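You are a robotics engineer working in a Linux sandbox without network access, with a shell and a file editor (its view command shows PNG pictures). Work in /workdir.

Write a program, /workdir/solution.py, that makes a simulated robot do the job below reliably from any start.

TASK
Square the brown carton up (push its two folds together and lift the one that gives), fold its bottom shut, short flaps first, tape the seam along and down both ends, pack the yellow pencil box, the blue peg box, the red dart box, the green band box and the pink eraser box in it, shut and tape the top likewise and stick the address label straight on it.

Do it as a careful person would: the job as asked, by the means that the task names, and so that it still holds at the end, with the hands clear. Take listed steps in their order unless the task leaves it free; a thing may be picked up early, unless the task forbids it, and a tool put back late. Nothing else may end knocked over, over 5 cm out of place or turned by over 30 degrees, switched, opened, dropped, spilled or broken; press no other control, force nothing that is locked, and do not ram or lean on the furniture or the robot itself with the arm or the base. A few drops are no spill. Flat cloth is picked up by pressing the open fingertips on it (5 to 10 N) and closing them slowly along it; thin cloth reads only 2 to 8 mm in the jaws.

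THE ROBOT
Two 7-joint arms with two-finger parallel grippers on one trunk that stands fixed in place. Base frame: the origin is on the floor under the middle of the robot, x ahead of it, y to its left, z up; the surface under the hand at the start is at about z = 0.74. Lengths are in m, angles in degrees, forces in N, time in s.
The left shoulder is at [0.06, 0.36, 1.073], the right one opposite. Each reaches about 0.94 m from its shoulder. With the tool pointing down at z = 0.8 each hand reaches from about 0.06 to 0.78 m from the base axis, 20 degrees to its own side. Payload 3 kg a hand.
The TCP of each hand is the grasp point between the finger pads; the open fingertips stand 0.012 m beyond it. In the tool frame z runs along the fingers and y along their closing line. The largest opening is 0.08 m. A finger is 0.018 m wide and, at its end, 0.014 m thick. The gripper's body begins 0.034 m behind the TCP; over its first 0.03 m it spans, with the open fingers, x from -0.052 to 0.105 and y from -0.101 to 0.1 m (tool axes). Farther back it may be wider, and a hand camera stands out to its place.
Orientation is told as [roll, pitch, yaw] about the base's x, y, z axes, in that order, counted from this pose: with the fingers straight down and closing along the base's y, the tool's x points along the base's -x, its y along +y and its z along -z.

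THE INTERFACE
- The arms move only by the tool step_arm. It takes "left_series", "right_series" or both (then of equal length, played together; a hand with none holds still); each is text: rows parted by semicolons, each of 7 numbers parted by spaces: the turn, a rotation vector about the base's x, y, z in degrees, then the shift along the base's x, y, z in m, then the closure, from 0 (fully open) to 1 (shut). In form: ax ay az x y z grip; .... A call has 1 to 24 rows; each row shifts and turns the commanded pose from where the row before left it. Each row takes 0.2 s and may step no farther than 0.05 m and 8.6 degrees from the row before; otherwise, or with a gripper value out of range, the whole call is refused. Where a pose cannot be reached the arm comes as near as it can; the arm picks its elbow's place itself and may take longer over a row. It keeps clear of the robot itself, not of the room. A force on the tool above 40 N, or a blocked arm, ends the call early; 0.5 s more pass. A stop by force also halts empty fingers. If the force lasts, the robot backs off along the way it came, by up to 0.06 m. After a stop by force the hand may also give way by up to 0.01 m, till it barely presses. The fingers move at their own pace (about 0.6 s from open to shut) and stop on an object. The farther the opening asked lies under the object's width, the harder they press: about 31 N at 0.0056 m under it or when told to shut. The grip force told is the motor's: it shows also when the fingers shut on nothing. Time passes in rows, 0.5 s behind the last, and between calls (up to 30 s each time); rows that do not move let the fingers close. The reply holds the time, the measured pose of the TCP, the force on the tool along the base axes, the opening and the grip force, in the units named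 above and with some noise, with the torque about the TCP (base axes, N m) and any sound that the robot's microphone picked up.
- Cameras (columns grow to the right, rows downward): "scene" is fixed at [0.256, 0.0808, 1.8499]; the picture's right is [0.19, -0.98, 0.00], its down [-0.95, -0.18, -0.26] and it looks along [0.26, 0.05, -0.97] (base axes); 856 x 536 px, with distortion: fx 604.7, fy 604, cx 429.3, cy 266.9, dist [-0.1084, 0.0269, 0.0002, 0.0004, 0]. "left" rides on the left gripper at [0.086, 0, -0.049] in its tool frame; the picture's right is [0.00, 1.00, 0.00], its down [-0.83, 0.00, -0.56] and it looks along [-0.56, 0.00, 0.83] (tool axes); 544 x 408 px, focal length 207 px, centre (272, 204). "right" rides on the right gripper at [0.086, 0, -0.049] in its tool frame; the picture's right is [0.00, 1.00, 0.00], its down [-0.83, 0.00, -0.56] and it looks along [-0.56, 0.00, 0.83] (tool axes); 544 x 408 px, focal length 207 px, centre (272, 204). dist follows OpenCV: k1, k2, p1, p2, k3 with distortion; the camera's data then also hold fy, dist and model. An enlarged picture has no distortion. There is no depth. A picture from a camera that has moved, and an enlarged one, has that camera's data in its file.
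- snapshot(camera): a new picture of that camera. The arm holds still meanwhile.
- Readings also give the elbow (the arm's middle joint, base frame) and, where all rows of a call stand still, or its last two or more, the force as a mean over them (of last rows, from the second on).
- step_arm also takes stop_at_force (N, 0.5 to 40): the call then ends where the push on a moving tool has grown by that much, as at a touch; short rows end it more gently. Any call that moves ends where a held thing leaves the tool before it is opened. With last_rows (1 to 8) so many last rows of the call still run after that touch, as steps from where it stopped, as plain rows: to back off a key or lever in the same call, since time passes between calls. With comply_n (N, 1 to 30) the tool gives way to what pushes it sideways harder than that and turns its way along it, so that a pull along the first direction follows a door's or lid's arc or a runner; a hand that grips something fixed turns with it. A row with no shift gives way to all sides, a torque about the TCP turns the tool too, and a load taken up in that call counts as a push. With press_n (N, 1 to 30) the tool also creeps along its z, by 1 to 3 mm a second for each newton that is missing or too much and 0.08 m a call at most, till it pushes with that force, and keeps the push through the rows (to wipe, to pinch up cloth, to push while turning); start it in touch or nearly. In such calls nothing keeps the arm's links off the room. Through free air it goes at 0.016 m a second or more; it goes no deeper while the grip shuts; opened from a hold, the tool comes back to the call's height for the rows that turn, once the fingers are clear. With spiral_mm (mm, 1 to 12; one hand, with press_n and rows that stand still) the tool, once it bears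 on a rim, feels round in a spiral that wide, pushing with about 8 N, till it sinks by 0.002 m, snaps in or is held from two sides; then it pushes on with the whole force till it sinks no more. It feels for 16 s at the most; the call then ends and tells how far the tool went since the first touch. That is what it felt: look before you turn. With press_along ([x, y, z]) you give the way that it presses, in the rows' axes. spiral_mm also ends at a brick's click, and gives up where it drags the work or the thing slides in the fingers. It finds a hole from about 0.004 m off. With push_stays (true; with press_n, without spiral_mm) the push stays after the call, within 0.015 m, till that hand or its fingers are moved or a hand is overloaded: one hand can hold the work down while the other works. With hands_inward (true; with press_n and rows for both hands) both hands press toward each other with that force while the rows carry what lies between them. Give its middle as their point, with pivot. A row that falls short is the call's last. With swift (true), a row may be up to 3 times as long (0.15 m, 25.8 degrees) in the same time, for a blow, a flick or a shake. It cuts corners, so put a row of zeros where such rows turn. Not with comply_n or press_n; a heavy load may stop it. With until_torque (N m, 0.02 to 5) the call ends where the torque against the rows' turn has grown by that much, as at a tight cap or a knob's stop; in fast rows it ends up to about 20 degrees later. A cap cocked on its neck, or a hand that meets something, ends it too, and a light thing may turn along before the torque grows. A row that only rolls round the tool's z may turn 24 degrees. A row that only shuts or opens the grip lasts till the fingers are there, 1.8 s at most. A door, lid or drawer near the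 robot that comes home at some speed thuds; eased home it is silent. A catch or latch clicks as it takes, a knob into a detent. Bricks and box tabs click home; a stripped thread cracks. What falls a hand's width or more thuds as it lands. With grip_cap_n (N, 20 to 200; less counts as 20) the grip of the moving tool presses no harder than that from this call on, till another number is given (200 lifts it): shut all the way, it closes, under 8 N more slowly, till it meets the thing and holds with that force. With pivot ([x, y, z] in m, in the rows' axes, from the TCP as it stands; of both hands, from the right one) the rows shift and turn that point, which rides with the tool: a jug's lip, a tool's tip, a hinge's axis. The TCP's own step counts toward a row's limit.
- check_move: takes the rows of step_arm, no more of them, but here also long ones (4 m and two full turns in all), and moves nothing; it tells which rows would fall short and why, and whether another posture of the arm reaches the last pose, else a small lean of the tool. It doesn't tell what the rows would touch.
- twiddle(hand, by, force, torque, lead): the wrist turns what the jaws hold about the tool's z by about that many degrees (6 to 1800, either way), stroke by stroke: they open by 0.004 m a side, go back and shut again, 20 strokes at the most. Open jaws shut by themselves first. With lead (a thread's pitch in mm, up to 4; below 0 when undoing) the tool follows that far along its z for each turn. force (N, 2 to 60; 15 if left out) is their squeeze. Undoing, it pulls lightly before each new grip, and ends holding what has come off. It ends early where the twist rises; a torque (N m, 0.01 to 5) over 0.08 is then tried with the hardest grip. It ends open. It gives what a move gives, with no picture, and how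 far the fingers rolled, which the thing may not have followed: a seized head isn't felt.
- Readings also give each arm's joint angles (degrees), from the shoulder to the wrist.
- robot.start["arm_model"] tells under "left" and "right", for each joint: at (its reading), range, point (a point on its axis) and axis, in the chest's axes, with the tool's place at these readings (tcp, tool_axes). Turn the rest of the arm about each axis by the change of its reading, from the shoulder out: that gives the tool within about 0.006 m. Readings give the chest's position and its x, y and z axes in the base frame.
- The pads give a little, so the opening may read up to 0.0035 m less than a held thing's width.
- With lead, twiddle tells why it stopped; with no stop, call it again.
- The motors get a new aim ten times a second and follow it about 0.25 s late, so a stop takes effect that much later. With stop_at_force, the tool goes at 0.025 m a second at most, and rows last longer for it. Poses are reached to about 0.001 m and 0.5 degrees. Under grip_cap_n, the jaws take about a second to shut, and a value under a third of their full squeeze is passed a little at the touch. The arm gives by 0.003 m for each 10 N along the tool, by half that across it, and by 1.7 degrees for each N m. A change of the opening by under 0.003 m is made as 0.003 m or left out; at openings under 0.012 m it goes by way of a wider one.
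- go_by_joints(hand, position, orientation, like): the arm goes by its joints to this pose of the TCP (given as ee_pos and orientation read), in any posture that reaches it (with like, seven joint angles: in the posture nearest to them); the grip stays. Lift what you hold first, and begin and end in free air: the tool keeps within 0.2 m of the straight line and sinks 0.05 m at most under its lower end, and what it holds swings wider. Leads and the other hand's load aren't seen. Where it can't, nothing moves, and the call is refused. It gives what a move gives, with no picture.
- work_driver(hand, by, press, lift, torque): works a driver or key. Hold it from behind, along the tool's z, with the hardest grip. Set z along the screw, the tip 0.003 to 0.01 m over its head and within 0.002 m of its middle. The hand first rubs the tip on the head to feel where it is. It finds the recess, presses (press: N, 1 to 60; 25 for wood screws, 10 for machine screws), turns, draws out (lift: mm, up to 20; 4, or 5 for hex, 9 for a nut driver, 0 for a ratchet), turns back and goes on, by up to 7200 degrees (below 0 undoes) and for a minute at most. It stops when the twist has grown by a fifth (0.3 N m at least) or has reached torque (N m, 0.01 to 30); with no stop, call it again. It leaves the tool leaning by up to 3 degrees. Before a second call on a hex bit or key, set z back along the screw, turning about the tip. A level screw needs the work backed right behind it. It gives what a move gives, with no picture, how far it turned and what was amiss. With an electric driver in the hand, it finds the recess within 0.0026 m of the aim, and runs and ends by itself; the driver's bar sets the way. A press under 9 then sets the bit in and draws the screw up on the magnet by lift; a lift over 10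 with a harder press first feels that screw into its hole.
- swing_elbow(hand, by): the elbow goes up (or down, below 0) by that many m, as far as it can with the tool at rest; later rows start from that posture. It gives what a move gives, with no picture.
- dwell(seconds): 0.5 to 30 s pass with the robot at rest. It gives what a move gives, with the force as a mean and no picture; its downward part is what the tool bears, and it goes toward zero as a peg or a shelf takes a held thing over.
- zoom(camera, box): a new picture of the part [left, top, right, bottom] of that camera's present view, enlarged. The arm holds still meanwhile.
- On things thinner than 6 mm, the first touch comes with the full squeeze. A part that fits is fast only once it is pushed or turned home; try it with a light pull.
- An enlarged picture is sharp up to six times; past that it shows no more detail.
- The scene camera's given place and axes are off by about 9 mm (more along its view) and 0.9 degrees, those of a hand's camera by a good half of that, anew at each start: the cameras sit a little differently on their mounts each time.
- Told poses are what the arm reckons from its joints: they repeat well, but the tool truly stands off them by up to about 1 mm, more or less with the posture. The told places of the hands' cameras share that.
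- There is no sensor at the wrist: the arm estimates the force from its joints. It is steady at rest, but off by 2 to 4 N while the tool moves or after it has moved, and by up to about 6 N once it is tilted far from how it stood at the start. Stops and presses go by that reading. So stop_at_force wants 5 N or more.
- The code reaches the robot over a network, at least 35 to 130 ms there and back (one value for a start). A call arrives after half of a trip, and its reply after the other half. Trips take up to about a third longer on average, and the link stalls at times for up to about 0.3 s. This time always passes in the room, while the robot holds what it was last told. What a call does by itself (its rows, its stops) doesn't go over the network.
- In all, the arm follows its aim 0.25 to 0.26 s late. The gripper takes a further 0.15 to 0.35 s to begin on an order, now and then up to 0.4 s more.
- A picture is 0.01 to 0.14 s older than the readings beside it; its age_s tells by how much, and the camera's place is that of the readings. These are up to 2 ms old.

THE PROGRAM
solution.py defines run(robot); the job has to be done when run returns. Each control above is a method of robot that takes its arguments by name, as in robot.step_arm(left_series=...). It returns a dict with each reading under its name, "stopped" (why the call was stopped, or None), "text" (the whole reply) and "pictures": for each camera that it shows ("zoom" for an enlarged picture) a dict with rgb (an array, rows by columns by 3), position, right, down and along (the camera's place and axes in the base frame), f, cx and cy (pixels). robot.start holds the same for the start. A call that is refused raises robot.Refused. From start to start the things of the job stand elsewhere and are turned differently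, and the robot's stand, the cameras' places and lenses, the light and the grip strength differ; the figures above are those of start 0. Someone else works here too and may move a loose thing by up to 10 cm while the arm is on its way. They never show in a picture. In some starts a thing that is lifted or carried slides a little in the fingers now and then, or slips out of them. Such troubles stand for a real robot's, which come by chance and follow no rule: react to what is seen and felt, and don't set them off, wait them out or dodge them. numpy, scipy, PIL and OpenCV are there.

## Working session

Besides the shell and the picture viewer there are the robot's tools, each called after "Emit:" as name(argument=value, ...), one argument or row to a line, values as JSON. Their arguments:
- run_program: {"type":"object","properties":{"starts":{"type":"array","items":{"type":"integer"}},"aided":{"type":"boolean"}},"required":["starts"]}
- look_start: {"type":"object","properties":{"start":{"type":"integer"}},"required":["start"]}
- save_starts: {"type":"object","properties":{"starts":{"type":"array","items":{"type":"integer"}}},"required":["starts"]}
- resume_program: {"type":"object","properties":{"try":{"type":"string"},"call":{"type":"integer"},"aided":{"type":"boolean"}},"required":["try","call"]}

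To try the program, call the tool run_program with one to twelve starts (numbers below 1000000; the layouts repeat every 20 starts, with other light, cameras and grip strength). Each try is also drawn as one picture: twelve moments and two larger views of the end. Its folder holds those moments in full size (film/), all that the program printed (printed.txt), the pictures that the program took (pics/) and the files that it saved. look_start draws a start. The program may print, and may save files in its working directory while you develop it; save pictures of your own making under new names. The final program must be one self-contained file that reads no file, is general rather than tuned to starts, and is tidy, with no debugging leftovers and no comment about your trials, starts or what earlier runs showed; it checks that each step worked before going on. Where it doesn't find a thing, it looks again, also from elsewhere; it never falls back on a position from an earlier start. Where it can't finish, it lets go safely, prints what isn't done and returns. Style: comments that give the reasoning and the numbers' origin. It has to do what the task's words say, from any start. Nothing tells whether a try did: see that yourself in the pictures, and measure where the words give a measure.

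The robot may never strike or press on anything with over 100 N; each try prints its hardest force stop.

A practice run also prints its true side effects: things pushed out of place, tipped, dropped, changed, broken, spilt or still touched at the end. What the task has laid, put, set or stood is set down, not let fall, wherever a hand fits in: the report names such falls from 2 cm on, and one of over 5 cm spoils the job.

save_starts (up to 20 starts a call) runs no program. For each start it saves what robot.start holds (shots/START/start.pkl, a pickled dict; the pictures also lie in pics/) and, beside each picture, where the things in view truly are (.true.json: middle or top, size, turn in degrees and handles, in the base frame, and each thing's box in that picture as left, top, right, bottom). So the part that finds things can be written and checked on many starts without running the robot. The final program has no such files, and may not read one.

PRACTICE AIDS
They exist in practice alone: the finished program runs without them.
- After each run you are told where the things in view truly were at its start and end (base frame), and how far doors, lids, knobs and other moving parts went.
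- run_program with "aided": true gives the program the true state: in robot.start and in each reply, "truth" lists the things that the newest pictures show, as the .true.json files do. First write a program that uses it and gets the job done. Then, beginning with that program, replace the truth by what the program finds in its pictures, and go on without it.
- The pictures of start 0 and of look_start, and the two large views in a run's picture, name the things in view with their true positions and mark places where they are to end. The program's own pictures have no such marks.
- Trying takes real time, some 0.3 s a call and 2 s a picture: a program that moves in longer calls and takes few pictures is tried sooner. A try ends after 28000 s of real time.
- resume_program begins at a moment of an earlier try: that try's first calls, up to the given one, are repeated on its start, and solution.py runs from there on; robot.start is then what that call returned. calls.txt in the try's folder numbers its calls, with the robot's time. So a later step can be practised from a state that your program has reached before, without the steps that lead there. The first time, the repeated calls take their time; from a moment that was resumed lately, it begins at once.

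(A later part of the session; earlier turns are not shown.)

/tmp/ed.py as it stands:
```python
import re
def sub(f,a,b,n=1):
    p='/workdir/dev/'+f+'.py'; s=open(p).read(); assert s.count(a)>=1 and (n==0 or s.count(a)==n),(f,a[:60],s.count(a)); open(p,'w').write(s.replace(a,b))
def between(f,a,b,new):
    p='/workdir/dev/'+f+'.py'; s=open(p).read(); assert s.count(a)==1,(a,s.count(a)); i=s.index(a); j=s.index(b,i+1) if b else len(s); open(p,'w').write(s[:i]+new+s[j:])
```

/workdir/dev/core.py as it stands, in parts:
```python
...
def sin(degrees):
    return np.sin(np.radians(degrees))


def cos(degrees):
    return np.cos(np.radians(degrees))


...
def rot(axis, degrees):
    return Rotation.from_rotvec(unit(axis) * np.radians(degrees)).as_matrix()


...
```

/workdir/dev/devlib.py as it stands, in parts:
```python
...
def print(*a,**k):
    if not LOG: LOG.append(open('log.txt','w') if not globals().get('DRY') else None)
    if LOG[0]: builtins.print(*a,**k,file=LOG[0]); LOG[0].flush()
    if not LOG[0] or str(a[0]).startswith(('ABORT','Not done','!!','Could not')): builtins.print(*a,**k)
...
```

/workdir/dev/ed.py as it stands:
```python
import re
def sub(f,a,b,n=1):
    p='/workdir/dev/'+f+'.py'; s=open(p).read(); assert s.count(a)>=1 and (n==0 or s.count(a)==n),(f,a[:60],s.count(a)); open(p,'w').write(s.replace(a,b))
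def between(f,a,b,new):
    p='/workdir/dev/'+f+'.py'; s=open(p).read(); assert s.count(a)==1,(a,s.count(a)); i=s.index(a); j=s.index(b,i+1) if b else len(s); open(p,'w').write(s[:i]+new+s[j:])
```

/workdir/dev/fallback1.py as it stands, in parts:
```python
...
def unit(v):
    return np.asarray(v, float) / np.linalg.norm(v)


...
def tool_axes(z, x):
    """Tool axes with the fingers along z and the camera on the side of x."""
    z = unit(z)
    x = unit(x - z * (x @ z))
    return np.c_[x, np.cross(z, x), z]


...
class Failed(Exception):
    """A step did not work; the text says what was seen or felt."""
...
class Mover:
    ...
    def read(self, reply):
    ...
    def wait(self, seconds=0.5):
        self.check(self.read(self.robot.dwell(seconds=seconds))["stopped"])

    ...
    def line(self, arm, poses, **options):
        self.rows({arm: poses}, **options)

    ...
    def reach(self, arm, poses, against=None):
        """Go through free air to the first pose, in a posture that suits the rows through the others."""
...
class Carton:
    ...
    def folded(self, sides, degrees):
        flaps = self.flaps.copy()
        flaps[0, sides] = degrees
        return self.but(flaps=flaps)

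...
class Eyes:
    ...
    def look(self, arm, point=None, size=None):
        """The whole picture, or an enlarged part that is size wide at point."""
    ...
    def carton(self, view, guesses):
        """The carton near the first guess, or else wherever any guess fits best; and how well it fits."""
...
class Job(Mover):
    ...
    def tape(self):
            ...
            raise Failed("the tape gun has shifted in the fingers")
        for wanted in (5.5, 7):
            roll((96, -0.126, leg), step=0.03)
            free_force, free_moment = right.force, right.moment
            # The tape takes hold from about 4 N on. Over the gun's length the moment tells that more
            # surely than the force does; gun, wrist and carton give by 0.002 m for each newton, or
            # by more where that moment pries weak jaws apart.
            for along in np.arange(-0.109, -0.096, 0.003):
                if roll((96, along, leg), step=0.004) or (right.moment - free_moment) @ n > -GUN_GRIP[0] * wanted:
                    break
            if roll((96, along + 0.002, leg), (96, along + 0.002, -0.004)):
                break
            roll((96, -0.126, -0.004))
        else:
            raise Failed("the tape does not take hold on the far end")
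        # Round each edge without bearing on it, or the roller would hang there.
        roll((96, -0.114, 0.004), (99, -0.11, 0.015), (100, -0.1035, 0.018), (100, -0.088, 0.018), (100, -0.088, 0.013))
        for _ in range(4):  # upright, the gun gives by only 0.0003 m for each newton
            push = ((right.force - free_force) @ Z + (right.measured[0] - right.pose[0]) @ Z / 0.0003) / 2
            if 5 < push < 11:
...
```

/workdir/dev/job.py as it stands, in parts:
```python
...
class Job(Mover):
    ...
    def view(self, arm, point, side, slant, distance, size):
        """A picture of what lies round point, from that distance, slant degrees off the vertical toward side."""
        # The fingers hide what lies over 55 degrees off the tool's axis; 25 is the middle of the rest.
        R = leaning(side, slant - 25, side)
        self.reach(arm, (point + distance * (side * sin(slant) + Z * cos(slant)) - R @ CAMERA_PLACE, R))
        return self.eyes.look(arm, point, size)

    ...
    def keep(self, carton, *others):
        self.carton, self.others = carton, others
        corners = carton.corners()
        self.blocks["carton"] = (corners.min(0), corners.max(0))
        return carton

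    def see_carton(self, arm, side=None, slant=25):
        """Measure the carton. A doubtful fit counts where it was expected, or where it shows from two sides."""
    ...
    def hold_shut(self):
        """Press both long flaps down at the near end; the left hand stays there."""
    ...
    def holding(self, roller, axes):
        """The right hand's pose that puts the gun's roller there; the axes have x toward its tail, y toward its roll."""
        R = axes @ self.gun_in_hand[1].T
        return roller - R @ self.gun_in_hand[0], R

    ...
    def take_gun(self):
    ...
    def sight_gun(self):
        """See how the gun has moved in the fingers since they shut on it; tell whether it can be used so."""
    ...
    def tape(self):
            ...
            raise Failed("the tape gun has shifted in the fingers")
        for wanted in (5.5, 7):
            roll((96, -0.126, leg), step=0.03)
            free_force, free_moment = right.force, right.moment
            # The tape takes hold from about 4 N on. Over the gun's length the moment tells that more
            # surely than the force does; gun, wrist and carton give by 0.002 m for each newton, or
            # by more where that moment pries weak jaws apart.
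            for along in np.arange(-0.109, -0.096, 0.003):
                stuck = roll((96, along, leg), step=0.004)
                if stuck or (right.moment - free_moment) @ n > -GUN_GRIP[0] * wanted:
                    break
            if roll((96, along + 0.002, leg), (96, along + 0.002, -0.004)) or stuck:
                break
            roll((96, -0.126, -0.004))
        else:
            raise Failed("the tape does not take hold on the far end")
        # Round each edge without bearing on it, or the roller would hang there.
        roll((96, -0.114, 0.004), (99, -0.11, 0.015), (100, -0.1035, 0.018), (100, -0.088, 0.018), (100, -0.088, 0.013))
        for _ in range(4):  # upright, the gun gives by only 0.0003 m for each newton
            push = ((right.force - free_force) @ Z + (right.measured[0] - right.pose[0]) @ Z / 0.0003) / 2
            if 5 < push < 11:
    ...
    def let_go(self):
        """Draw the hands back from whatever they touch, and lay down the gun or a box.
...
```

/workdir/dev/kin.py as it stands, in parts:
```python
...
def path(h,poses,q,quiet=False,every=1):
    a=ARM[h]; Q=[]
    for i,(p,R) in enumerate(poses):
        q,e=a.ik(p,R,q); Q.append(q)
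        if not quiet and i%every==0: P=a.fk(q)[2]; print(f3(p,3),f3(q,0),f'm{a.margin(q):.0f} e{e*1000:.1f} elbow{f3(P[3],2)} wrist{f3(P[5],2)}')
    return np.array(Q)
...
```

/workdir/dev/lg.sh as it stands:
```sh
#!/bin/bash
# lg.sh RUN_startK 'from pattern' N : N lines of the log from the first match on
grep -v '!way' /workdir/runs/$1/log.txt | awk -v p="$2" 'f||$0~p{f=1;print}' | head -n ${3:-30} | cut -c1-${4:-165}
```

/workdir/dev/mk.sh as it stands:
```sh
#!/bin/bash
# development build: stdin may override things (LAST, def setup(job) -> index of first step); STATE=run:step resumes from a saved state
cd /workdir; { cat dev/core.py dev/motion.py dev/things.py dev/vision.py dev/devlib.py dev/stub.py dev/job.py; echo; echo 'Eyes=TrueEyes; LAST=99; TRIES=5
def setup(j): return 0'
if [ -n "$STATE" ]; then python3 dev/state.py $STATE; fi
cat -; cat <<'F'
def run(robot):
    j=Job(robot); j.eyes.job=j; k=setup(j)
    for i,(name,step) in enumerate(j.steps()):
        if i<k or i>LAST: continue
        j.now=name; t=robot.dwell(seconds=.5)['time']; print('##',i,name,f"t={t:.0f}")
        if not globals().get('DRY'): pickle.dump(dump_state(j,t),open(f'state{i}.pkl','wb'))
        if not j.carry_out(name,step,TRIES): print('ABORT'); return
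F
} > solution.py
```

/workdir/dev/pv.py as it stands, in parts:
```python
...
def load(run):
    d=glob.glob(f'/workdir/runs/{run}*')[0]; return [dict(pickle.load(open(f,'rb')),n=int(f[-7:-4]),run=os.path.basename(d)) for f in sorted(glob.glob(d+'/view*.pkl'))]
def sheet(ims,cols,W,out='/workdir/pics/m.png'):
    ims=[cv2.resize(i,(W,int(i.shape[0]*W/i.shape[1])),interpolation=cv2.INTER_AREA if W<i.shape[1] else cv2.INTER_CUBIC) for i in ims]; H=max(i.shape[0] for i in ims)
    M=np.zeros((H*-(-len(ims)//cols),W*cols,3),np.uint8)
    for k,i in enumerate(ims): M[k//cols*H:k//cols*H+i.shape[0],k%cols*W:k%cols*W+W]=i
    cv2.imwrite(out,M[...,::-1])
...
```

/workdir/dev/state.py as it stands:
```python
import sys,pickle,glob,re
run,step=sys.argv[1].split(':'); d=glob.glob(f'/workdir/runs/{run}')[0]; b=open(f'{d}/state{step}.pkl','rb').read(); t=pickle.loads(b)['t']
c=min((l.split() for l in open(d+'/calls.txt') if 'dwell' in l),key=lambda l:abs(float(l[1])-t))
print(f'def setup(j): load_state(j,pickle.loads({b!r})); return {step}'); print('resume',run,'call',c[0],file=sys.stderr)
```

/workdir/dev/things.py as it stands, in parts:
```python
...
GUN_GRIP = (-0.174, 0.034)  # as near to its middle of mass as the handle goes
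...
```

View /workdir/pics/m.png

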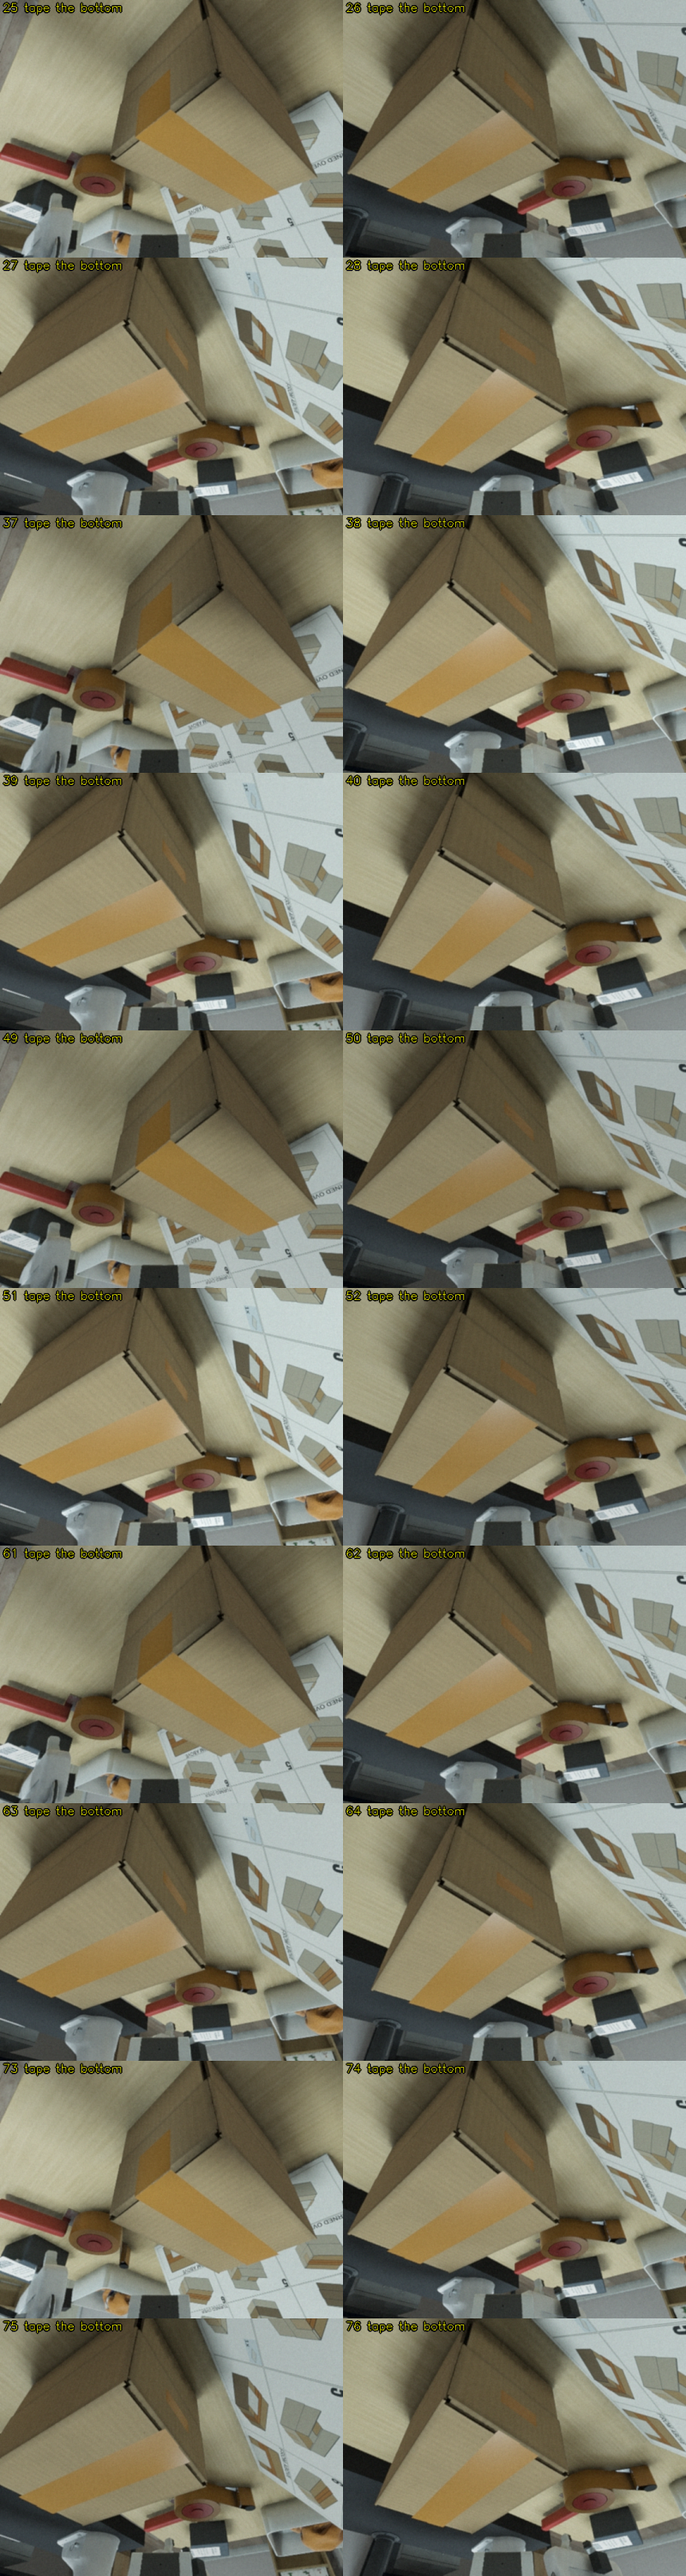

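```bash
cd /workdir; cat > /tmp/e1.py <<'E'
exec(open('/workdir/dev/ed.py').read())
sub('job','''                stuck = roll((96, along, leg), step=0.004)
                if stuck or (right.moment - free_moment) @ n > -GUN_GRIP[0] * wanted:
                    break
            if roll((96, along + 0.002, leg), (96, along + 0.002, -0.004)) or stuck:
                break''','''                if roll((96, along, leg), step=0.004) or (right.moment - free_moment) @ n > -GUN_GRIP[0] * wanted:
                    break
            if roll((96, along + 0.002, leg), (96, along + 0.002, -0.004)):
                break''')
E
python3 /tmp/e1.py; grep -A2 '^\[(96.0,-126.0,-39' runs/100_start110/log.txt | cut -c1-125 | head -12
cat > /tmp/x1.txt <<'E'
LAST=0
_setup=setup
def setup(j):
    _setup(j); j.now='x'; left,right=j.left,j.right
    j.hold_shut(); ajar=j.carton.folded([2,3],45); j.keep(ajar.folded([0,1,2,3],90),ajar); carton=j.see_carton(right, unit(ajar.n - 0.6 * ajar.s), 45)
    top,s,n=carton.top,carton.s,carton.n
    def gun(slope,along,up): tail=s*cos(slope)+Z*sin(slope); return j.holding(top+s*along+Z*up-n*.001,tool_axes(-n,tail))
    def roll(*st,step=.008):
        j.sounds.clear(); j.line(right,[gun(*x) for x in st],step=step,turn=5); j.wait(); return f"{right.moment@n:.2f}/{right.force[0]:.1f}/{right.force[2]:.1f}/{right.width*1e3:.1f}"+''.join(x[0].upper() for x in j.sounds)
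    j.take_gun(); leg=-.039
    j.reach(right,[gun(96,-.126,.1),gun(96,-.126,leg),gun(100,-.1035,.013),gun(100,0,.013)]); j.sight_gun()
    for a,al,step in TRIALS:
        o=[roll((a,-.126,.02),(a,-.126,leg),step=.03),roll((a,al,leg),step=.004)]
        for up in (-.027,-.015,-.004): o.append(roll((a,al,up),step=step))
        o.append(roll((a,-.126,-.004),(96,-.126,.02),(96,-.126,.12),step=.02))
        print(a,al,step,*o)
    j.look(top-s*.1,.3)
    return 5
TRIALS=[(96,-.107,.008),(96,-.103,.008),(96,-.103,.002),(88,-.107,.008),(88,-.103,.008),(80,-.107,.008),(80,-.103,.008),(104,-.105,.008),(96,-.097,.008)]
E
STATE=099_start110:4 dev/mk.sh < /tmp/x1.txt
```

```text
[(96.0,-126.0,-39.0) M 0.20] |R (655,64,1035) e(0.0,-0.0,-0.3) F(2.0,-5.3,-5.8) w21.8
[(96.0,-109.0,-39.0) M 0.69] |R (640,63,1036) e(1.7,-0.5,0.5) F(4.9,-5.1,-4.2) w22.2 rip
[(96.0,-107.0,-4.0) M 0.66] |R (637,63,1071) e(0.9,-1.0,0.6) F(4.7,-4.7,-3.7) w22.2
--
[(96.0,-126.0,-39.0) M -0.01] |R (655,64,1035) e(-0.1,0.5,-0.2) F(1.8,-3.3,-5.4) w21.8
[(96.0,-109.0,-39.0) M 0.74] |R (639,63,1036) e(1.1,-0.4,0.5) F(5.5,-6.0,-5.3) w22.2
[(96.0,-106.0,-39.0) M 0.84] |R (637,63,1036) e(1.4,-0.8,0.8) F(6.2,-4.7,-5.8) w22.2 rip
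--
[(96.0,-126.0,-39.0) M 0.14] |R (656,65,1035) e(-0.0,0.2,0.2) F(0.8,-3.6,-4.0) w21.8
[(96.0,-109.0,-39.0) M 0.81] |R (641,65,1036) e(1.4,-0.4,0.8) F(4.4,-4.2,-4.3) w22.2 rip
[(96.0,-107.0,-4.0) M 0.77] |R (638,65,1070) e(1.0,-0.5,0.4) F(4.5,-4.3,-5.4) w22.2
--resume 099_start110 call 95
```

Emit:
resume_program(
  try="099_start110",
  call=95,
  aided=true,
)

```text
start 110: the program ran to its end; ended at 387 s after 130 calls; force stops 0; side effects: kit carton back bottom is still touched; kit carton front bottom is still touched; kit gun is still touched; picture: runs/101_start110/film.png
truly, at the start (base frame, m): brown carton middle [0.442, 0.122, 0.742], turned -98.0 degrees; yellow pencil box middle [0.605, 0.3, 0.754], turned 178.0 degrees; brown carton inside top [0.403, 0.128, 0.813], turned -98.0 degrees; blue peg box middle [0.612, 0.385, 0.76], turned 178.0 degrees; red dart box middle [0.612, 0.47, 0.755], turned 178.0 degrees; green band box middle [0.498, 0.34, 0.761], turned 178.0 degrees; pink eraser box middle [0.502, 0.44, 0.757], turned 178.0 degrees; carton leaflet middle [0.728, -0.013, 0.873], turned -88.0 degrees; brown carton back top flap middle [0.502, -0.028, 0.751], turned to 0.0 degrees (shut 90.0, open 0.0); grey stock tray middle [0.562, 0.387, 0.746], turned 178.0 degrees; brown carton front top flap middle [0.523, 0.11, 0.742], turned to 0.0 degrees (shut 90.0, open 0.0); brown carton left top flap middle [0.523, 0.141, 0.748], turned to 0.0 degrees (shut 90.0, open 0.0); brown carton back wall middle [0.422, -0.016, 0.751], turned to 178.0 degrees (shut 90.0, open 0.0); brown carton left wall middle [0.447, 0.152, 0.748], turned to 2.0 degrees (shut 90.0, open 0.0); brown carton left bottom flap middle [0.37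, 0.163, 0.748], turned to 0.0 degrees (shut 90.0, open 0.0); red tape gun middle [0.438, -0.26, 0.769], turned 6.0 degrees
truly, at the end (base frame, m): brown carton middle [0.479, 0.135, 0.856], turned 180.0 degrees; yellow pencil box middle [0.605, 0.3, 0.754], turned 178.0 degrees; blue peg box middle [0.612, 0.385, 0.76], turned 178.0 degrees; red dart box middle [0.612, 0.47, 0.755], turned 178.0 degrees; green band box middle [0.498, 0.34, 0.761], turned 178.0 degrees; brown carton right bottom flap middle [0.411, 0.064, 0.898], turned to 89.7 degrees (shut 90.0, open 0.0); brown carton right wall middle [0.376, 0.064, 0.856], turned to 89.6 degrees (shut 90.0, open 0.0); red tape gun middle [0.67, 0.061, 1.148], turned 177.0 degrees; brown carton back bottom flap middle [0.477, 0.027, 0.902], turned to 89.9 degrees (shut 90.0, open 0.0); brown carton front bottom flap middle [0.478, 0.099, 0.902], turned to 90.0 degrees (shut 90.0, open 0.0); brown carton back wall middle [0.477, -0.009, 0.856], turned to 90.4 degrees (shut 90.0, open 0.0); brown carton left bottom flap middle [0.544, 0.063, 0.898], turned to 89.7 degrees (shut 90.0, open 0.0); brown carton right top flap middle [0.376, 0.064, 0.779], turned to 0.4 degrees (shut 90.0, open 0.0); brown carton back top flap middle [0.477, -0.008, 0.775], turned to 0.9 degrees (shut 90.0, open 0.0); brown carton front top flap middle [0.479, 0.134, 0.775], turned to 1.0 degrees (shut 90.0, open 0.0); brown carton left wall middle [0.58, 0.062, 0.856], turned to 89.6 degrees (shut 90.0, open 0.0)
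truly, parts that move: brown carton back top flap turns from 90 (shut) to 0 (open) degrees: 0 at the start, 0 to 0.9 on the way, 0.9 at the end; brown carton front top flap turns from 90 (shut) to 0 (open) degrees: 0 at the start, 0 to 1.4 on the way, 1 at the end; brown carton left top flap turns from 90 (shut) to 0 (open) degrees: 0 at the start, 0 to 0 on the way, 0 at the end; brown carton back wall turns from 90 (shut) to 0 (open) degrees: 178 at the start, 90.2 to 178 on the way, 90.4 at the end; brown carton left wall turns from 90 (shut) to 0 (open) degrees: 2 at the start, 2 to 89.6 on the way, 89.6 at the end; brown carton left bottom flap turns from 90 (shut) to 0 (open) degrees: 0 at the start, 0 to 89.7 on the way, 89.7 at the end; brown carton front bottom flap turns from 90 (shut) to 0 (open) degrees: 46.3 at the start, 46.3 to 90 on the way, 90 at the end; brown carton back bottom flap turns from 90 (shut) to 0 (open) degrees: 46.2 at the start, 46.2 to 89.9 on the way, 89.9 at the end
```

```bash
cd /workdir; dev/lg.sh 101_start110 'in hand' 14 170
```

```text
   in hand (-1.9,0.3,-0.1)
96 -0.107 0.008 0.10/1.0/-3.6/21.8 0.81/5.8/-4.3/22.2R 0.70/4.4/-4.0/22.2 0.54/4.4/-5.7/22.2 0.62/3.9/-6.1/22.2 -0.03/1.2/-5.8/21.8S
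96 -0.103 0.008 0.13/1.9/-4.8/21.8 0.74/4.1/-6.4/22.6R 0.74/4.4/-4.1/22.6 0.78/4.8/-5.5/22.6 0.68/4.0/-6.1/22.6 -0.03/1.6/-5.3/21.8S
96 -0.103 0.002 0.02/0.5/-4.2/21.8 0.84/4.1/-4.5/22.6R 0.77/3.5/-6.6/22.6 0.71/3.7/-5.5/22.6 0.78/4.7/-5.3/22.6 -0.03/-0.3/-5.3/21.8S
88 -0.107 0.008 -0.07/1.1/-6.0/21.8 0.72/4.3/-4.4/22.2 0.51/3.9/-3.6/22.2 0.53/3.3/-5.1/22.2 0.69/4.7/-5.7/22.2 0.15/2.3/-4.9/21.8
88 -0.103 0.008 0.06/1.1/-4.1/21.8 0.74/4.1/-5.0/22.2R 0.67/4.5/-4.7/22.2 0.72/4.2/-5.9/22.6 0.63/4.5/-6.0/22.6 0.08/0.4/-4.8/21.8S
80 -0.107 0.008 0.01/2.5/-4.8/21.8 0.63/5.4/-4.0/21.8 0.60/4.6/-4.8/21.8 0.74/5.3/-5.0/22.2 0.70/4.6/-4.9/22.2 -0.06/0.3/-3.6/21.8
80 -0.103 0.008 0.10/1.9/-5.4/21.8 0.75/5.0/-4.9/22.2R 0.69/6.1/-5.4/22.2R 0.67/4.7/-5.9/22.2 0.68/4.7/-6.0/22.2 -0.01/1.3/-4.2/21.8S
104 -0.105 0.008 0.05/-1.1/-5.3/21.8 0.84/6.1/-3.6/22.6 0.75/3.7/-4.3/22.6 0.72/4.4/-5.0/22.6 0.49/4.2/-4.8/22.6 0.05/0.9/-6.5/21.8
96 -0.097 0.008 0.15/1.1/-5.2/21.8 0.59/5.0/-3.9/23.0 0.69/5.8/-6.7/23.0R 0.70/5.3/-4.5/23.0 0.67/4.6/-6.1/23.0 0.05/0.8/-4.2/21.8S
    {} [[0.479, 0.135, 0.856], 180.0, 90]
```

```bash
cd /workdir; cat > /tmp/x1.txt <<'E'
LAST=0
_setup=setup
def setup(j):
    _setup(j); j.now='x'; left,right=j.left,j.right
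    j.hold_shut(); ajar=j.carton.folded([2,3],45); j.keep(ajar.folded([0,1,2,3],90),ajar); carton=j.see_carton(right, unit(ajar.n - 0.6 * ajar.s), 45)
    top,s,n=carton.top,carton.s,carton.n; off=0
    def gun(slope,along,up): tail=s*cos(slope)+Z*sin(slope); return j.holding(top+s*along+Z*up+n*off,tool_axes(-n,tail))
    def roll(*st,step=.008):
        j.sounds.clear(); j.line(right,[gun(*x) for x in st],step=step,turn=5); j.wait(); return f"{right.moment@n:.2f}/{right.force[0]:.1f}/{right.force[2]:.1f}/{right.width*1e3:.1f}"+''.join(x[0].upper() for x in j.sounds)
    j.take_gun(); leg=-.039
    j.reach(right,[gun(96,-.126,.1),gun(96,-.126,leg),gun(100,-.1035,.013),gun(100,0,.013)]); j.sight_gun()
    for off,(a,al,al2,step) in zip((-.047,0,.047),TRIALS):
        o=[roll((a,-.126,.04),(a,-.126,leg),step=.03),roll((a,al,leg),step=.004)]
        o.append(roll((a,al2,-.004),step=step))
        o.append(roll((a,-.126,-.004),(96,-.126,.02),(96,-.126,.12),step=.02))
        print(a,al,al2,step,*o)
    j.let_go(); j.view(left, top - s * 0.09, rot(Z, 40) @ -s, 50, 0.2, 0.25)
    return 5
TRIALS=[(96,-.107,-.095,.006),(80,-.104,-.094,.006),(68,-.103,-.094,.006)]
E
STATE=099_start110:4 dev/mk.sh < /tmp/x1.txt; cat > dev/last.py <<'E'
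import sys; sys.path.insert(0,'/workdir/dev'); from pv import *
V=load(sys.argv[1]); k=int(sys.argv[2]) if len(sys.argv)>2 else 1
sheet([v['pic']['rgb'] for v in V[-k:]],k,480)
E
```

```text
resume 099_start110 call 95
```

Emit:
resume_program(
  try="099_start110",
  call=95,
  aided=true,
)

```text
start 110: the program ran to its end; ended at 312 s after 58 calls; force stops 0; side effects: none; picture: runs/102_start110/film.png
truly, at the start (base frame, m): brown carton middle [0.442, 0.122, 0.742], turned -98.0 degrees; yellow pencil box middle [0.605, 0.3, 0.754], turned 178.0 degrees; brown carton inside top [0.403, 0.128, 0.813], turned -98.0 degrees; blue peg box middle [0.612, 0.385, 0.76], turned 178.0 degrees; red dart box middle [0.612, 0.47, 0.755], turned 178.0 degrees; green band box middle [0.498, 0.34, 0.761], turned 178.0 degrees; pink eraser box middle [0.502, 0.44, 0.757], turned 178.0 degrees; carton leaflet middle [0.728, -0.013, 0.873], turned -88.0 degrees; brown carton back top flap middle [0.502, -0.028, 0.751], turned to 0.0 degrees (shut 90.0, open 0.0); grey stock tray middle [0.562, 0.387, 0.746], turned 178.0 degrees; brown carton front top flap middle [0.523, 0.11, 0.742], turned to 0.0 degrees (shut 90.0, open 0.0); brown carton left top flap middle [0.523, 0.141, 0.748], turned to 0.0 degrees (shut 90.0, open 0.0); brown carton back wall middle [0.422, -0.016, 0.751], turned to 178.0 degrees (shut 90.0, open 0.0); brown carton left wall middle [0.447, 0.152, 0.748], turned to 2.0 degrees (shut 90.0, open 0.0); brown carton left bottom flap middle [0.37, 0.163, 0.748], turned to 0.0 degrees (shut 90.0, open 0.0); red tape gun middle [0.438, -0.26, 0.769], turned 6.0 degrees
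truly, at the end (base frame, m): brown carton middle [0.478, 0.135, 0.856], turned 180.0 degrees; yellow pencil box middle [0.605, 0.3, 0.754], turned 178.0 degrees; brown carton inside top [0.477, 0.063, 0.896], turned 180.0 degrees; blue peg box middle [0.612, 0.385, 0.76], turned 178.0 degrees; red dart box middle [0.612, 0.47, 0.755], turned 178.0 degrees; green band box middle [0.498, 0.34, 0.761], turned 178.0 degrees; pink eraser box middle [0.502, 0.44, 0.757], turned 178.0 degrees; address label middle [0.403, -0.458, 0.815], turned -105.0 degrees; brown carton left bottom flap middle [0.543, 0.063, 0.9], turned to 87.0 degrees (shut 90.0, open 0.0); brown carton front bottom flap middle [0.478, 0.107, 0.924], turned to 51.6 degrees (shut 90.0, open 0.0); brown carton left wall middle [0.579, 0.062, 0.856], turned to 89.7 degrees (shut 90.0, open 0.0); brown carton back bottom flap middle [0.476, 0.019, 0.924], turned to 51.5 degrees (shut 90.0, open 0.0); brown carton right bottom flap middle [0.411, 0.064, 0.9], turned to 87.0 degrees (shut 90.0, open 0.0); brown carton back wall middle [0.476, -0.008, 0.856], turned to 90.3 degrees (shut 90.0, open 0.0); brown carton left top flap middle [0.579, 0.062, 0.779], turned to 0.0 degrees (shut 90.0, open 0.0); carton leaflet middle [0.728, -0.013, 0.873], turned -88.0 degrees
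truly, parts that move: brown carton back top flap turns from 90 (shut) to 0 (open) degrees: 0 at the start, 0 to 1.8 on the way, 1.2 at the end; brown carton front top flap turns from 90 (shut) to 0 (open) degrees: 0 at the start, 0 to 1.8 on the way, 1.6 at the end; brown carton left top flap turns from 90 (shut) to 0 (open) degrees: 0 at the start, 0 to 0 on the way, 0 at the end; brown carton back wall turns from 90 (shut) to 0 (open) degrees: 178 at the start, 90.2 to 178 on the way, 90.3 at the end; brown carton left wall turns from 90 (shut) to 0 (open) degrees: 2 at the start, 2 to 89.7 on the way, 89.7 at the end; brown carton left bottom flap turns from 90 (shut) to 0 (open) degrees: 0 at the start, 0 to 89.7 on the way, 87 at the end; brown carton front bottom flap turns from 90 (shut) to 0 (open) degrees: 46.3 at the start, 46.3 to 90 on the way, 51.6 at the end; brown carton back bottom flap turns from 90 (shut) to 0 (open) degrees: 46.2 at the start, 46.2 to 89.8 on the way, 51.5 at the end
```

```bash
cd /workdir; dev/lg.sh 102_start110 'in hand' 14 170; python3 dev/last.py 102_start110
```

```text
   in hand (-0.9,0.1,-0.1)
96 -0.107 -0.095 0.006 0.07/0.4/-4.0/21.8 0.80/4.8/-6.2/22.2 0.70/4.2/-5.1/23.4 0.02/1.2/-5.7/21.8
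80 -0.104 -0.094 0.006 -0.19/1.5/-5.7/21.8 0.86/6.7/-6.1/22.2R 0.83/6.1/-3.4/23.0R 0.10/0.2/-4.4/21.8S
68 -0.103 -0.094 0.006 0.03/3.3/-4.6/21.8 0.57/6.9/-4.7/22.6 0.80/4.8/-4.9/23.0 0.09/1.2/-4.4/21.8
[laid] |R (403,-282,768) e(0.0,-0.0,0.3) F(0.1,-2.8,-0.8) w21.8
```

View /workdir/pics/m.png

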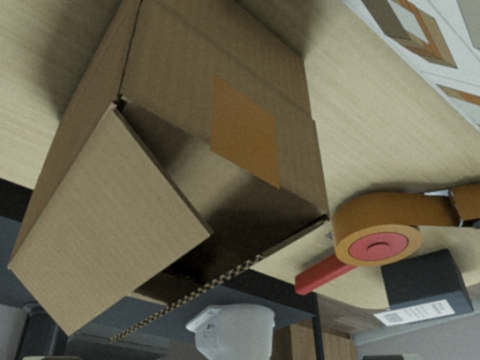

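```bash
cd /workdir; sed -i 's/zip((-.047,0,.047),TRIALS)/zip([0]*20,TRIALS)/; s/^TRIALS=.*/TRIALS=[(96,-.107,-.095,.006),(88,-.105,-.094,.006),(80,-.104,-.094,.006),(72,-.103,-.094,.006),(64,-.103,-.094,.006),(80,-.104,-.102,.008),(72,-.103,-.101,.008),(96,-.107,-.095,.006),(88,-.105,-.094,.006),(80,-.104,-.094,.006),(72,-.103,-.094,.006),(80,-.106,-.1,.006)]/; s/; j.view(left.*//' /tmp/x1.txt; STATE=099_start110:4 dev/mk.sh < /tmp/x1.txt
```

```text
resume 099_start110 call 95
```

Emit:
resume_program(
  try="099_start110",
  call=95,
  aided=true,
)

```text
start 110: the program ran to its end; ended at 421 s after 127 calls; force stops 0; side effects: none; picture: runs/103_start110/film.png
truly, at the start (base frame, m): brown carton middle [0.442, 0.122, 0.742], turned -98.0 degrees; yellow pencil box middle [0.605, 0.3, 0.754], turned 178.0 degrees; brown carton inside top [0.403, 0.128, 0.813], turned -98.0 degrees; blue peg box middle [0.612, 0.385, 0.76], turned 178.0 degrees; red dart box middle [0.612, 0.47, 0.755], turned 178.0 degrees; green band box middle [0.498, 0.34, 0.761], turned 178.0 degrees; pink eraser box middle [0.502, 0.44, 0.757], turned 178.0 degrees; carton leaflet middle [0.728, -0.013, 0.873], turned -88.0 degrees; brown carton back top flap middle [0.502, -0.028, 0.751], turned to 0.0 degrees (shut 90.0, open 0.0); grey stock tray middle [0.562, 0.387, 0.746], turned 178.0 degrees; brown carton front top flap middle [0.523, 0.11, 0.742], turned to 0.0 degrees (shut 90.0, open 0.0); brown carton left top flap middle [0.523, 0.141, 0.748], turned to 0.0 degrees (shut 90.0, open 0.0); brown carton back wall middle [0.422, -0.016, 0.751], turned to 178.0 degrees (shut 90.0, open 0.0); brown carton left wall middle [0.447, 0.152,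 0.748], turned to 2.0 degrees (shut 90.0, open 0.0); brown carton left bottom flap middle [0.37, 0.163, 0.748], turned to 0.0 degrees (shut 90.0, open 0.0); red tape gun middle [0.438, -0.26, 0.769], turned 6.0 degrees
truly, at the end (base frame, m): brown carton middle [0.477, 0.136, 0.856], turned 180.0 degrees; yellow pencil box middle [0.605, 0.3, 0.754], turned 178.0 degrees; brown carton inside top [0.477, 0.064, 0.896], turned 180.0 degrees; blue peg box middle [0.612, 0.385, 0.76], turned 178.0 degrees; green band box middle [0.498, 0.34, 0.761], turned 178.0 degrees; pink eraser box middle [0.502, 0.44, 0.757], turned 178.0 degrees; address label middle [0.403, -0.458, 0.815], turned -105.0 degrees; brown carton front bottom flap middle [0.477, 0.108, 0.924], turned to 51.7 degrees (shut 90.0, open 0.0); label feeder middle [0.428, -0.465, 0.777], turned -105.0 degrees; brown carton right bottom flap middle [0.411, 0.064, 0.9], turned to 87.2 degrees (shut 90.0, open 0.0); brown carton left bottom flap middle [0.543, 0.064, 0.9], turned to 87.2 degrees (shut 90.0, open 0.0); brown carton back bottom flap middle [0.476, 0.02, 0.924], turned to 51.5 degrees (shut 90.0, open 0.0); brown carton right wall middle [0.375, 0.064, 0.856], turned to 89.5 degrees (shut 90.0, open 0.0); red tape gun middle [0.455, -0.258, 0.769], turned 7.0 degrees; brown carton front top flap middle [0.477, 0.135, 0.775], turned to 1.6 degrees (shut 90.0, open 0.0); grey stock tray middle [0.562, 0.387, 0.746], turned 178.0 degrees
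truly, parts that move: brown carton back top flap turns from 90 (shut) to 0 (open) degrees: 0 at the start, 0 to 1.5 on the way, 1.1 at the end; brown carton front top flap turns from 90 (shut) to 0 (open) degrees: 0 at the start, 0 to 1.8 on the way, 1.6 at the end; brown carton left top flap turns from 90 (shut) to 0 (open) degrees: 0 at the start, 0 to 0 on the way, 0 at the end; brown carton back wall turns from 90 (shut) to 0 (open) degrees: 178 at the start, 90.2 to 178 on the way, 90.5 at the end; brown carton left wall turns from 90 (shut) to 0 (open) degrees: 2 at the start, 2 to 89.6 on the way, 89.6 at the end; brown carton left bottom flap turns from 90 (shut) to 0 (open) degrees: 0 at the start, 0 to 89.7 on the way, 87.2 at the end; brown carton front bottom flap turns from 90 (shut) to 0 (open) degrees: 46.3 at the start, 46.3 to 90 on the way, 51.7 at the end; brown carton back bottom flap turns from 90 (shut) to 0 (open) degrees: 46.2 at the start, 46.2 to 89.7 on the way, 51.5 at the end
```

```bash
cd /workdir; dev/lg.sh 103_start110 'in hand' 16 170
```

```text
   in hand (-0.9,0.1,-0.3)
96 -0.107 -0.095 0.006 0.08/0.5/-4.4/21.8 0.72/4.5/-6.0/22.2R 0.77/5.4/-3.9/23.4R 0.12/0.3/-4.8/21.8S
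88 -0.105 -0.094 0.006 -0.23/-0.4/-6.2/21.8 0.49/4.9/-4.3/22.2 0.76/5.5/-6.6/23.4R 0.03/0.9/-5.8/21.8S
80 -0.104 -0.094 0.006 -0.06/1.2/-5.2/21.8 0.75/6.2/-3.4/22.2R 0.62/6.7/-5.8/23.0R 0.18/-0.6/-5.3/21.8S
72 -0.103 -0.094 0.006 -0.00/0.1/-3.5/21.8 0.72/7.2/-6.3/22.2 0.76/6.1/-5.1/23.0R 0.11/1.9/-5.2/21.8S
  !audit right lim/wall/free/own/other (2.56,18.72,3.03,8.08,-0.03) (0.534,0.065,1.037) (22,20,4,123,112,82,7)
  !audit right lim/wall/free/own/other (2.46,18.72,3.03,7.95,-0.01) (0.525,0.065,1.072) (22,15,4,125,112,80,10)
64 -0.103 -0.094 0.006 -0.07/1.5/-4.4/21.8 0.67/6.4/-4.1/23.0 0.64/5.9/-4.7/23.0R 0.07/0.6/-4.2/21.8S
80 -0.104 -0.102 0.008 -0.05/0.5/-5.0/21.8 0.72/5.5/-5.2/22.2 0.68/4.8/-4.4/22.2 -0.06/1.1/-5.8/21.8
72 -0.103 -0.101 0.008 -0.07/1.0/-4.7/21.8 0.79/6.5/-4.0/22.2 0.51/5.2/-6.0/22.2 -0.04/1.5/-4.0/21.8
96 -0.107 -0.095 0.006 0.03/0.5/-3.3/21.8 0.60/3.5/-4.9/22.2 0.87/5.2/-5.4/23.4R 0.13/-0.2/-3.9/21.8S
88 -0.105 -0.094 0.006 -0.11/1.4/-5.4/21.8 0.85/4.7/-5.2/22.2 0.76/5.3/-5.6/23.0R 0.01/0.9/-5.5/21.8S
80 -0.104 -0.094 0.006 -0.08/1.2/-4.9/21.8 0.71/4.6/-4.7/22.2 0.84/7.3/-5.5/23.0R -0.18/0.4/-3.5/21.8S
72 -0.103 -0.094 0.006 -0.09/2.0/-5.8/21.8 0.55/7.2/-4.2/22.2 0.75/6.4/-5.3/22.6R 0.12/1.9/-5.8/21.8S
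80 -0.106 -0.1 0.006 -0.04/2.4/-5.5/21.8 0.60/3.6/-6.4/21.8 0.74/6.0/-4.8/22.2 0.10/-0.3/-5.6/21.8
[laid] |R (404,-281,770) e(0.6,0.0,1.5) F(2.0,-1.2,-2.8) w21.8
```

```bash
cd /workdir; cat > /tmp/e1.py <<'E'
exec(open('/workdir/dev/ed.py').read())
between('job','''        self.reach(right, [gun(96, -0.126, 0.1), gun(96, -0.126, leg)''','''        for _ in range(4):  # upright, the gun''','''        self.reach(right, [gun(86, -0.126, 0.1), gun(86, -0.126, leg), gun(100, -0.1035, 0.013), gun(100, 0, 0.013)])
        if not self.sight_gun():
            raise Failed("the tape gun has shifted in the fingers")
        for wanted in (5.5, 7):
            roll((86, -0.126, leg), step=0.03)
            free_force, free_moment = right.force, right.moment
            # The tape takes hold from about 4 N on. Over the gun's length the moment tells that more
            # surely than the force does; gun, wrist and carton give by 0.002 m for each newton.
            for along in np.arange(-0.108, -0.095, 0.003):
                if roll((86, along, leg), step=0.004) or (right.moment - free_moment) @ n > -GUN_GRIP[0] * wanted:
                    break
            # That moment pries weak jaws apart, and they bear 4 N only while they are pried on.
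            deeper = min(along + np.interp(self.strength, (23, 29), (0.011, 0.002)), -0.09)
            if roll((86, along + 0.002, leg), (86, deeper, -0.004), step=0.006):
                break
            roll((86, -0.126, -0.004))
        else:
            raise Failed("the tape does not take hold on the far end")
        # Round each edge without bearing on it, or the roller would hang there.
        roll((88, -0.113, 0.004), (96, -0.11, 0.015), (100, -0.1035, 0.018), (100, -0.088, 0.018), (100, -0.088, 0.013))
''')
E
python3 /tmp/e1.py; grep -h '^\[gun' runs/099_*/log.txt runs/084_*/log.txt | cut -c1-10 | tr '\n' ' '; echo 'LAST=4' | STATE=099_start110:4 dev/mk.sh
```

```text
[gun 39.5] [gun 39.5] [gun 40.1] [gun 40.1] [gun 21.2] [gun 20.6] [gun 20.7] [gun 42.5] [gun 42.1] [gun 22.7] [gun 22.9] [gun 26.6] [gun 26.8] [gun 44.1] [gun 25.9] [gun 26.8] [gun 42.4] resume 099_start110 call 95
```

Emit:
resume_program(
  try="099_start110",
  call=95,
  aided=true,
)

```text
start 110: the program ran to its end; ended at 335 s after 73 calls; force stops 0; side effects: none; picture: runs/104_start110/film.png
truly, at the start (base frame, m): brown carton middle [0.442, 0.122, 0.742], turned -98.0 degrees; yellow pencil box middle [0.605, 0.3, 0.754], turned 178.0 degrees; brown carton inside top [0.403, 0.128, 0.813], turned -98.0 degrees; blue peg box middle [0.612, 0.385, 0.76], turned 178.0 degrees; red dart box middle [0.612, 0.47, 0.755], turned 178.0 degrees; green band box middle [0.498, 0.34, 0.761], turned 178.0 degrees; pink eraser box middle [0.502, 0.44, 0.757], turned 178.0 degrees; carton leaflet middle [0.728, -0.013, 0.873], turned -88.0 degrees; brown carton back top flap middle [0.502, -0.028, 0.751], turned to 0.0 degrees (shut 90.0, open 0.0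); grey stock tray middle [0.562, 0.387, 0.746], turned 178.0 degrees; brown carton front top flap middle [0.523, 0.11, 0.742], turned to 0.0 degrees (shut 90.0, open 0.0); brown carton left top flap middle [0.523, 0.141, 0.748], turned to 0.0 degrees (shut 90.0, open 0.0); brown carton back wall middle [0.422, -0.016, 0.751], turned to 178.0 degrees (shut 90.0, open 0.0); brown carton left wall middle [0.447, 0.152, 0.748], turned to 2.0 degrees (shut 90.0, open 0.0); brown carton left bottom flap middle [0.37, 0.163, 0.748], turned to 0.0 degrees (shut 90.0, open 0.0); red tape gun middle [0.438, -0.26, 0.769], turned 6.0 degrees
truly, at the end (base frame, m): brown carton middle [0.479, 0.135, 0.856], turned 180.0 degrees; yellow pencil box middle [0.605, 0.3, 0.754], turned 178.0 degrees; brown carton inside top [0.479, 0.063, 0.896], turned 180.0 degrees; blue peg box middle [0.612, 0.385, 0.76], turned 178.0 degrees; red dart box middle [0.612, 0.47, 0.755], turned 178.0 degrees; green band box middle [0.498, 0.34, 0.761], turned 178.0 degrees; pink eraser box middle [0.502, 0.44, 0.757], turned 178.0 degrees; address label middle [0.403, -0.458, 0.815], turned -105.0 degrees; red tape gun middle [0.441, -0.259, 0.769], turned 7.0 degrees; brown carton left bottom flap middle [0.545, 0.063, 0.898], turned to 89.8 degrees (shut 90.0, open 0.0); brown carton front bottom flap middle [0.479, 0.099, 0.902], turned to 90.1 degrees (shut 90.0, open 0.0); brown carton left wall middle [0.58, 0.063, 0.856], turned to 89.7 degrees (shut 90.0, open 0.0); brown carton back bottom flap middle [0.478, 0.027, 0.902], turned to 89.9 degrees (shut 90.0, open 0.0); label feeder middle [0.428, -0.465, 0.777], turned -105.0 degrees; brown carton right bottom flap middle [0.412, 0.063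, 0.898], turned to 89.8 degrees (shut 90.0, open 0.0); brown carton back wall middle [0.478, -0.009, 0.856], turned to 90.3 degrees (shut 90.0, open 0.0)
truly, parts that move: brown carton back top flap turns from 90 (shut) to 0 (open) degrees: 0 at the start, 0 to 1.1 on the way, 0.7 at the end; brown carton front top flap turns from 90 (shut) to 0 (open) degrees: 0 at the start, 0 to 1.4 on the way, 1.4 at the end; brown carton left top flap turns from 90 (shut) to 0 (open) degrees: 0 at the start, 0 to 0 on the way, 0 at the end; brown carton back wall turns from 90 (shut) to 0 (open) degrees: 178 at the start, 90.2 to 178 on the way, 90.3 at the end; brown carton left wall turns from 90 (shut) to 0 (open) degrees: 2 at the start, 2 to 89.7 on the way, 89.7 at the end; brown carton left bottom flap turns from 90 (shut) to 0 (open) degrees: 0 at the start, 0 to 89.8 on the way, 89.8 at the end; brown carton front bottom flap turns from 90 (shut) to 0 (open) degrees: 46.3 at the start, 46.3 to 90.1 on the way, 90.1 at the end; brown carton back bottom flap turns from 90 (shut) to 0 (open) degrees: 46.2 at the start, 46.2 to 90.1 on the way, 89.9 at the end
```

```bash
cd /workdir; dev/lg.sh 104_start110 'in hand' 12 170 | cut -c1-32,70-130; python3 dev/last.py 104_start110 2
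```

```text
   in hand (-1.6,0.4,-0.1)
[(86.0,-126.0,-39.0) M 0.10] |R -4.8,-4.7) w21.8
[(86.0,-108.0,-39.0) M 0.70] |R 3.5,-3.5) w21.8 rip
[(86.0,-97.0,-4.0) M 0.86] |R (59,-5.9) w23.0 rip
[(100.0,-88.0,13.0) M -0.43] |R 3.1,2.3) w21.8 rip
[(100.0,0.0,13.0) M -0.28] |R (53,4.8) w21.8 rip rip
[(55.0,60.0,12.0) M 0.57] |R (344,1.7) w21.8 rip rip rip
   in hand (-1.4,0.2,-0.4)
[(25.0,100.0,13.0) M 0.22] |R (24.8,-0.6) w21.8 rip rip
[(22.0,118.0,-12.0) M -0.27] |R -5.6,-3.7) w21.8
[(22.0,112.0,-14.0) M -0.56] |R -4.9,-4.2) w22.6 rip
[(22.0,112.0,-36.0) M -0.50] |R -5.2,-4.8) w22.6 rip
```

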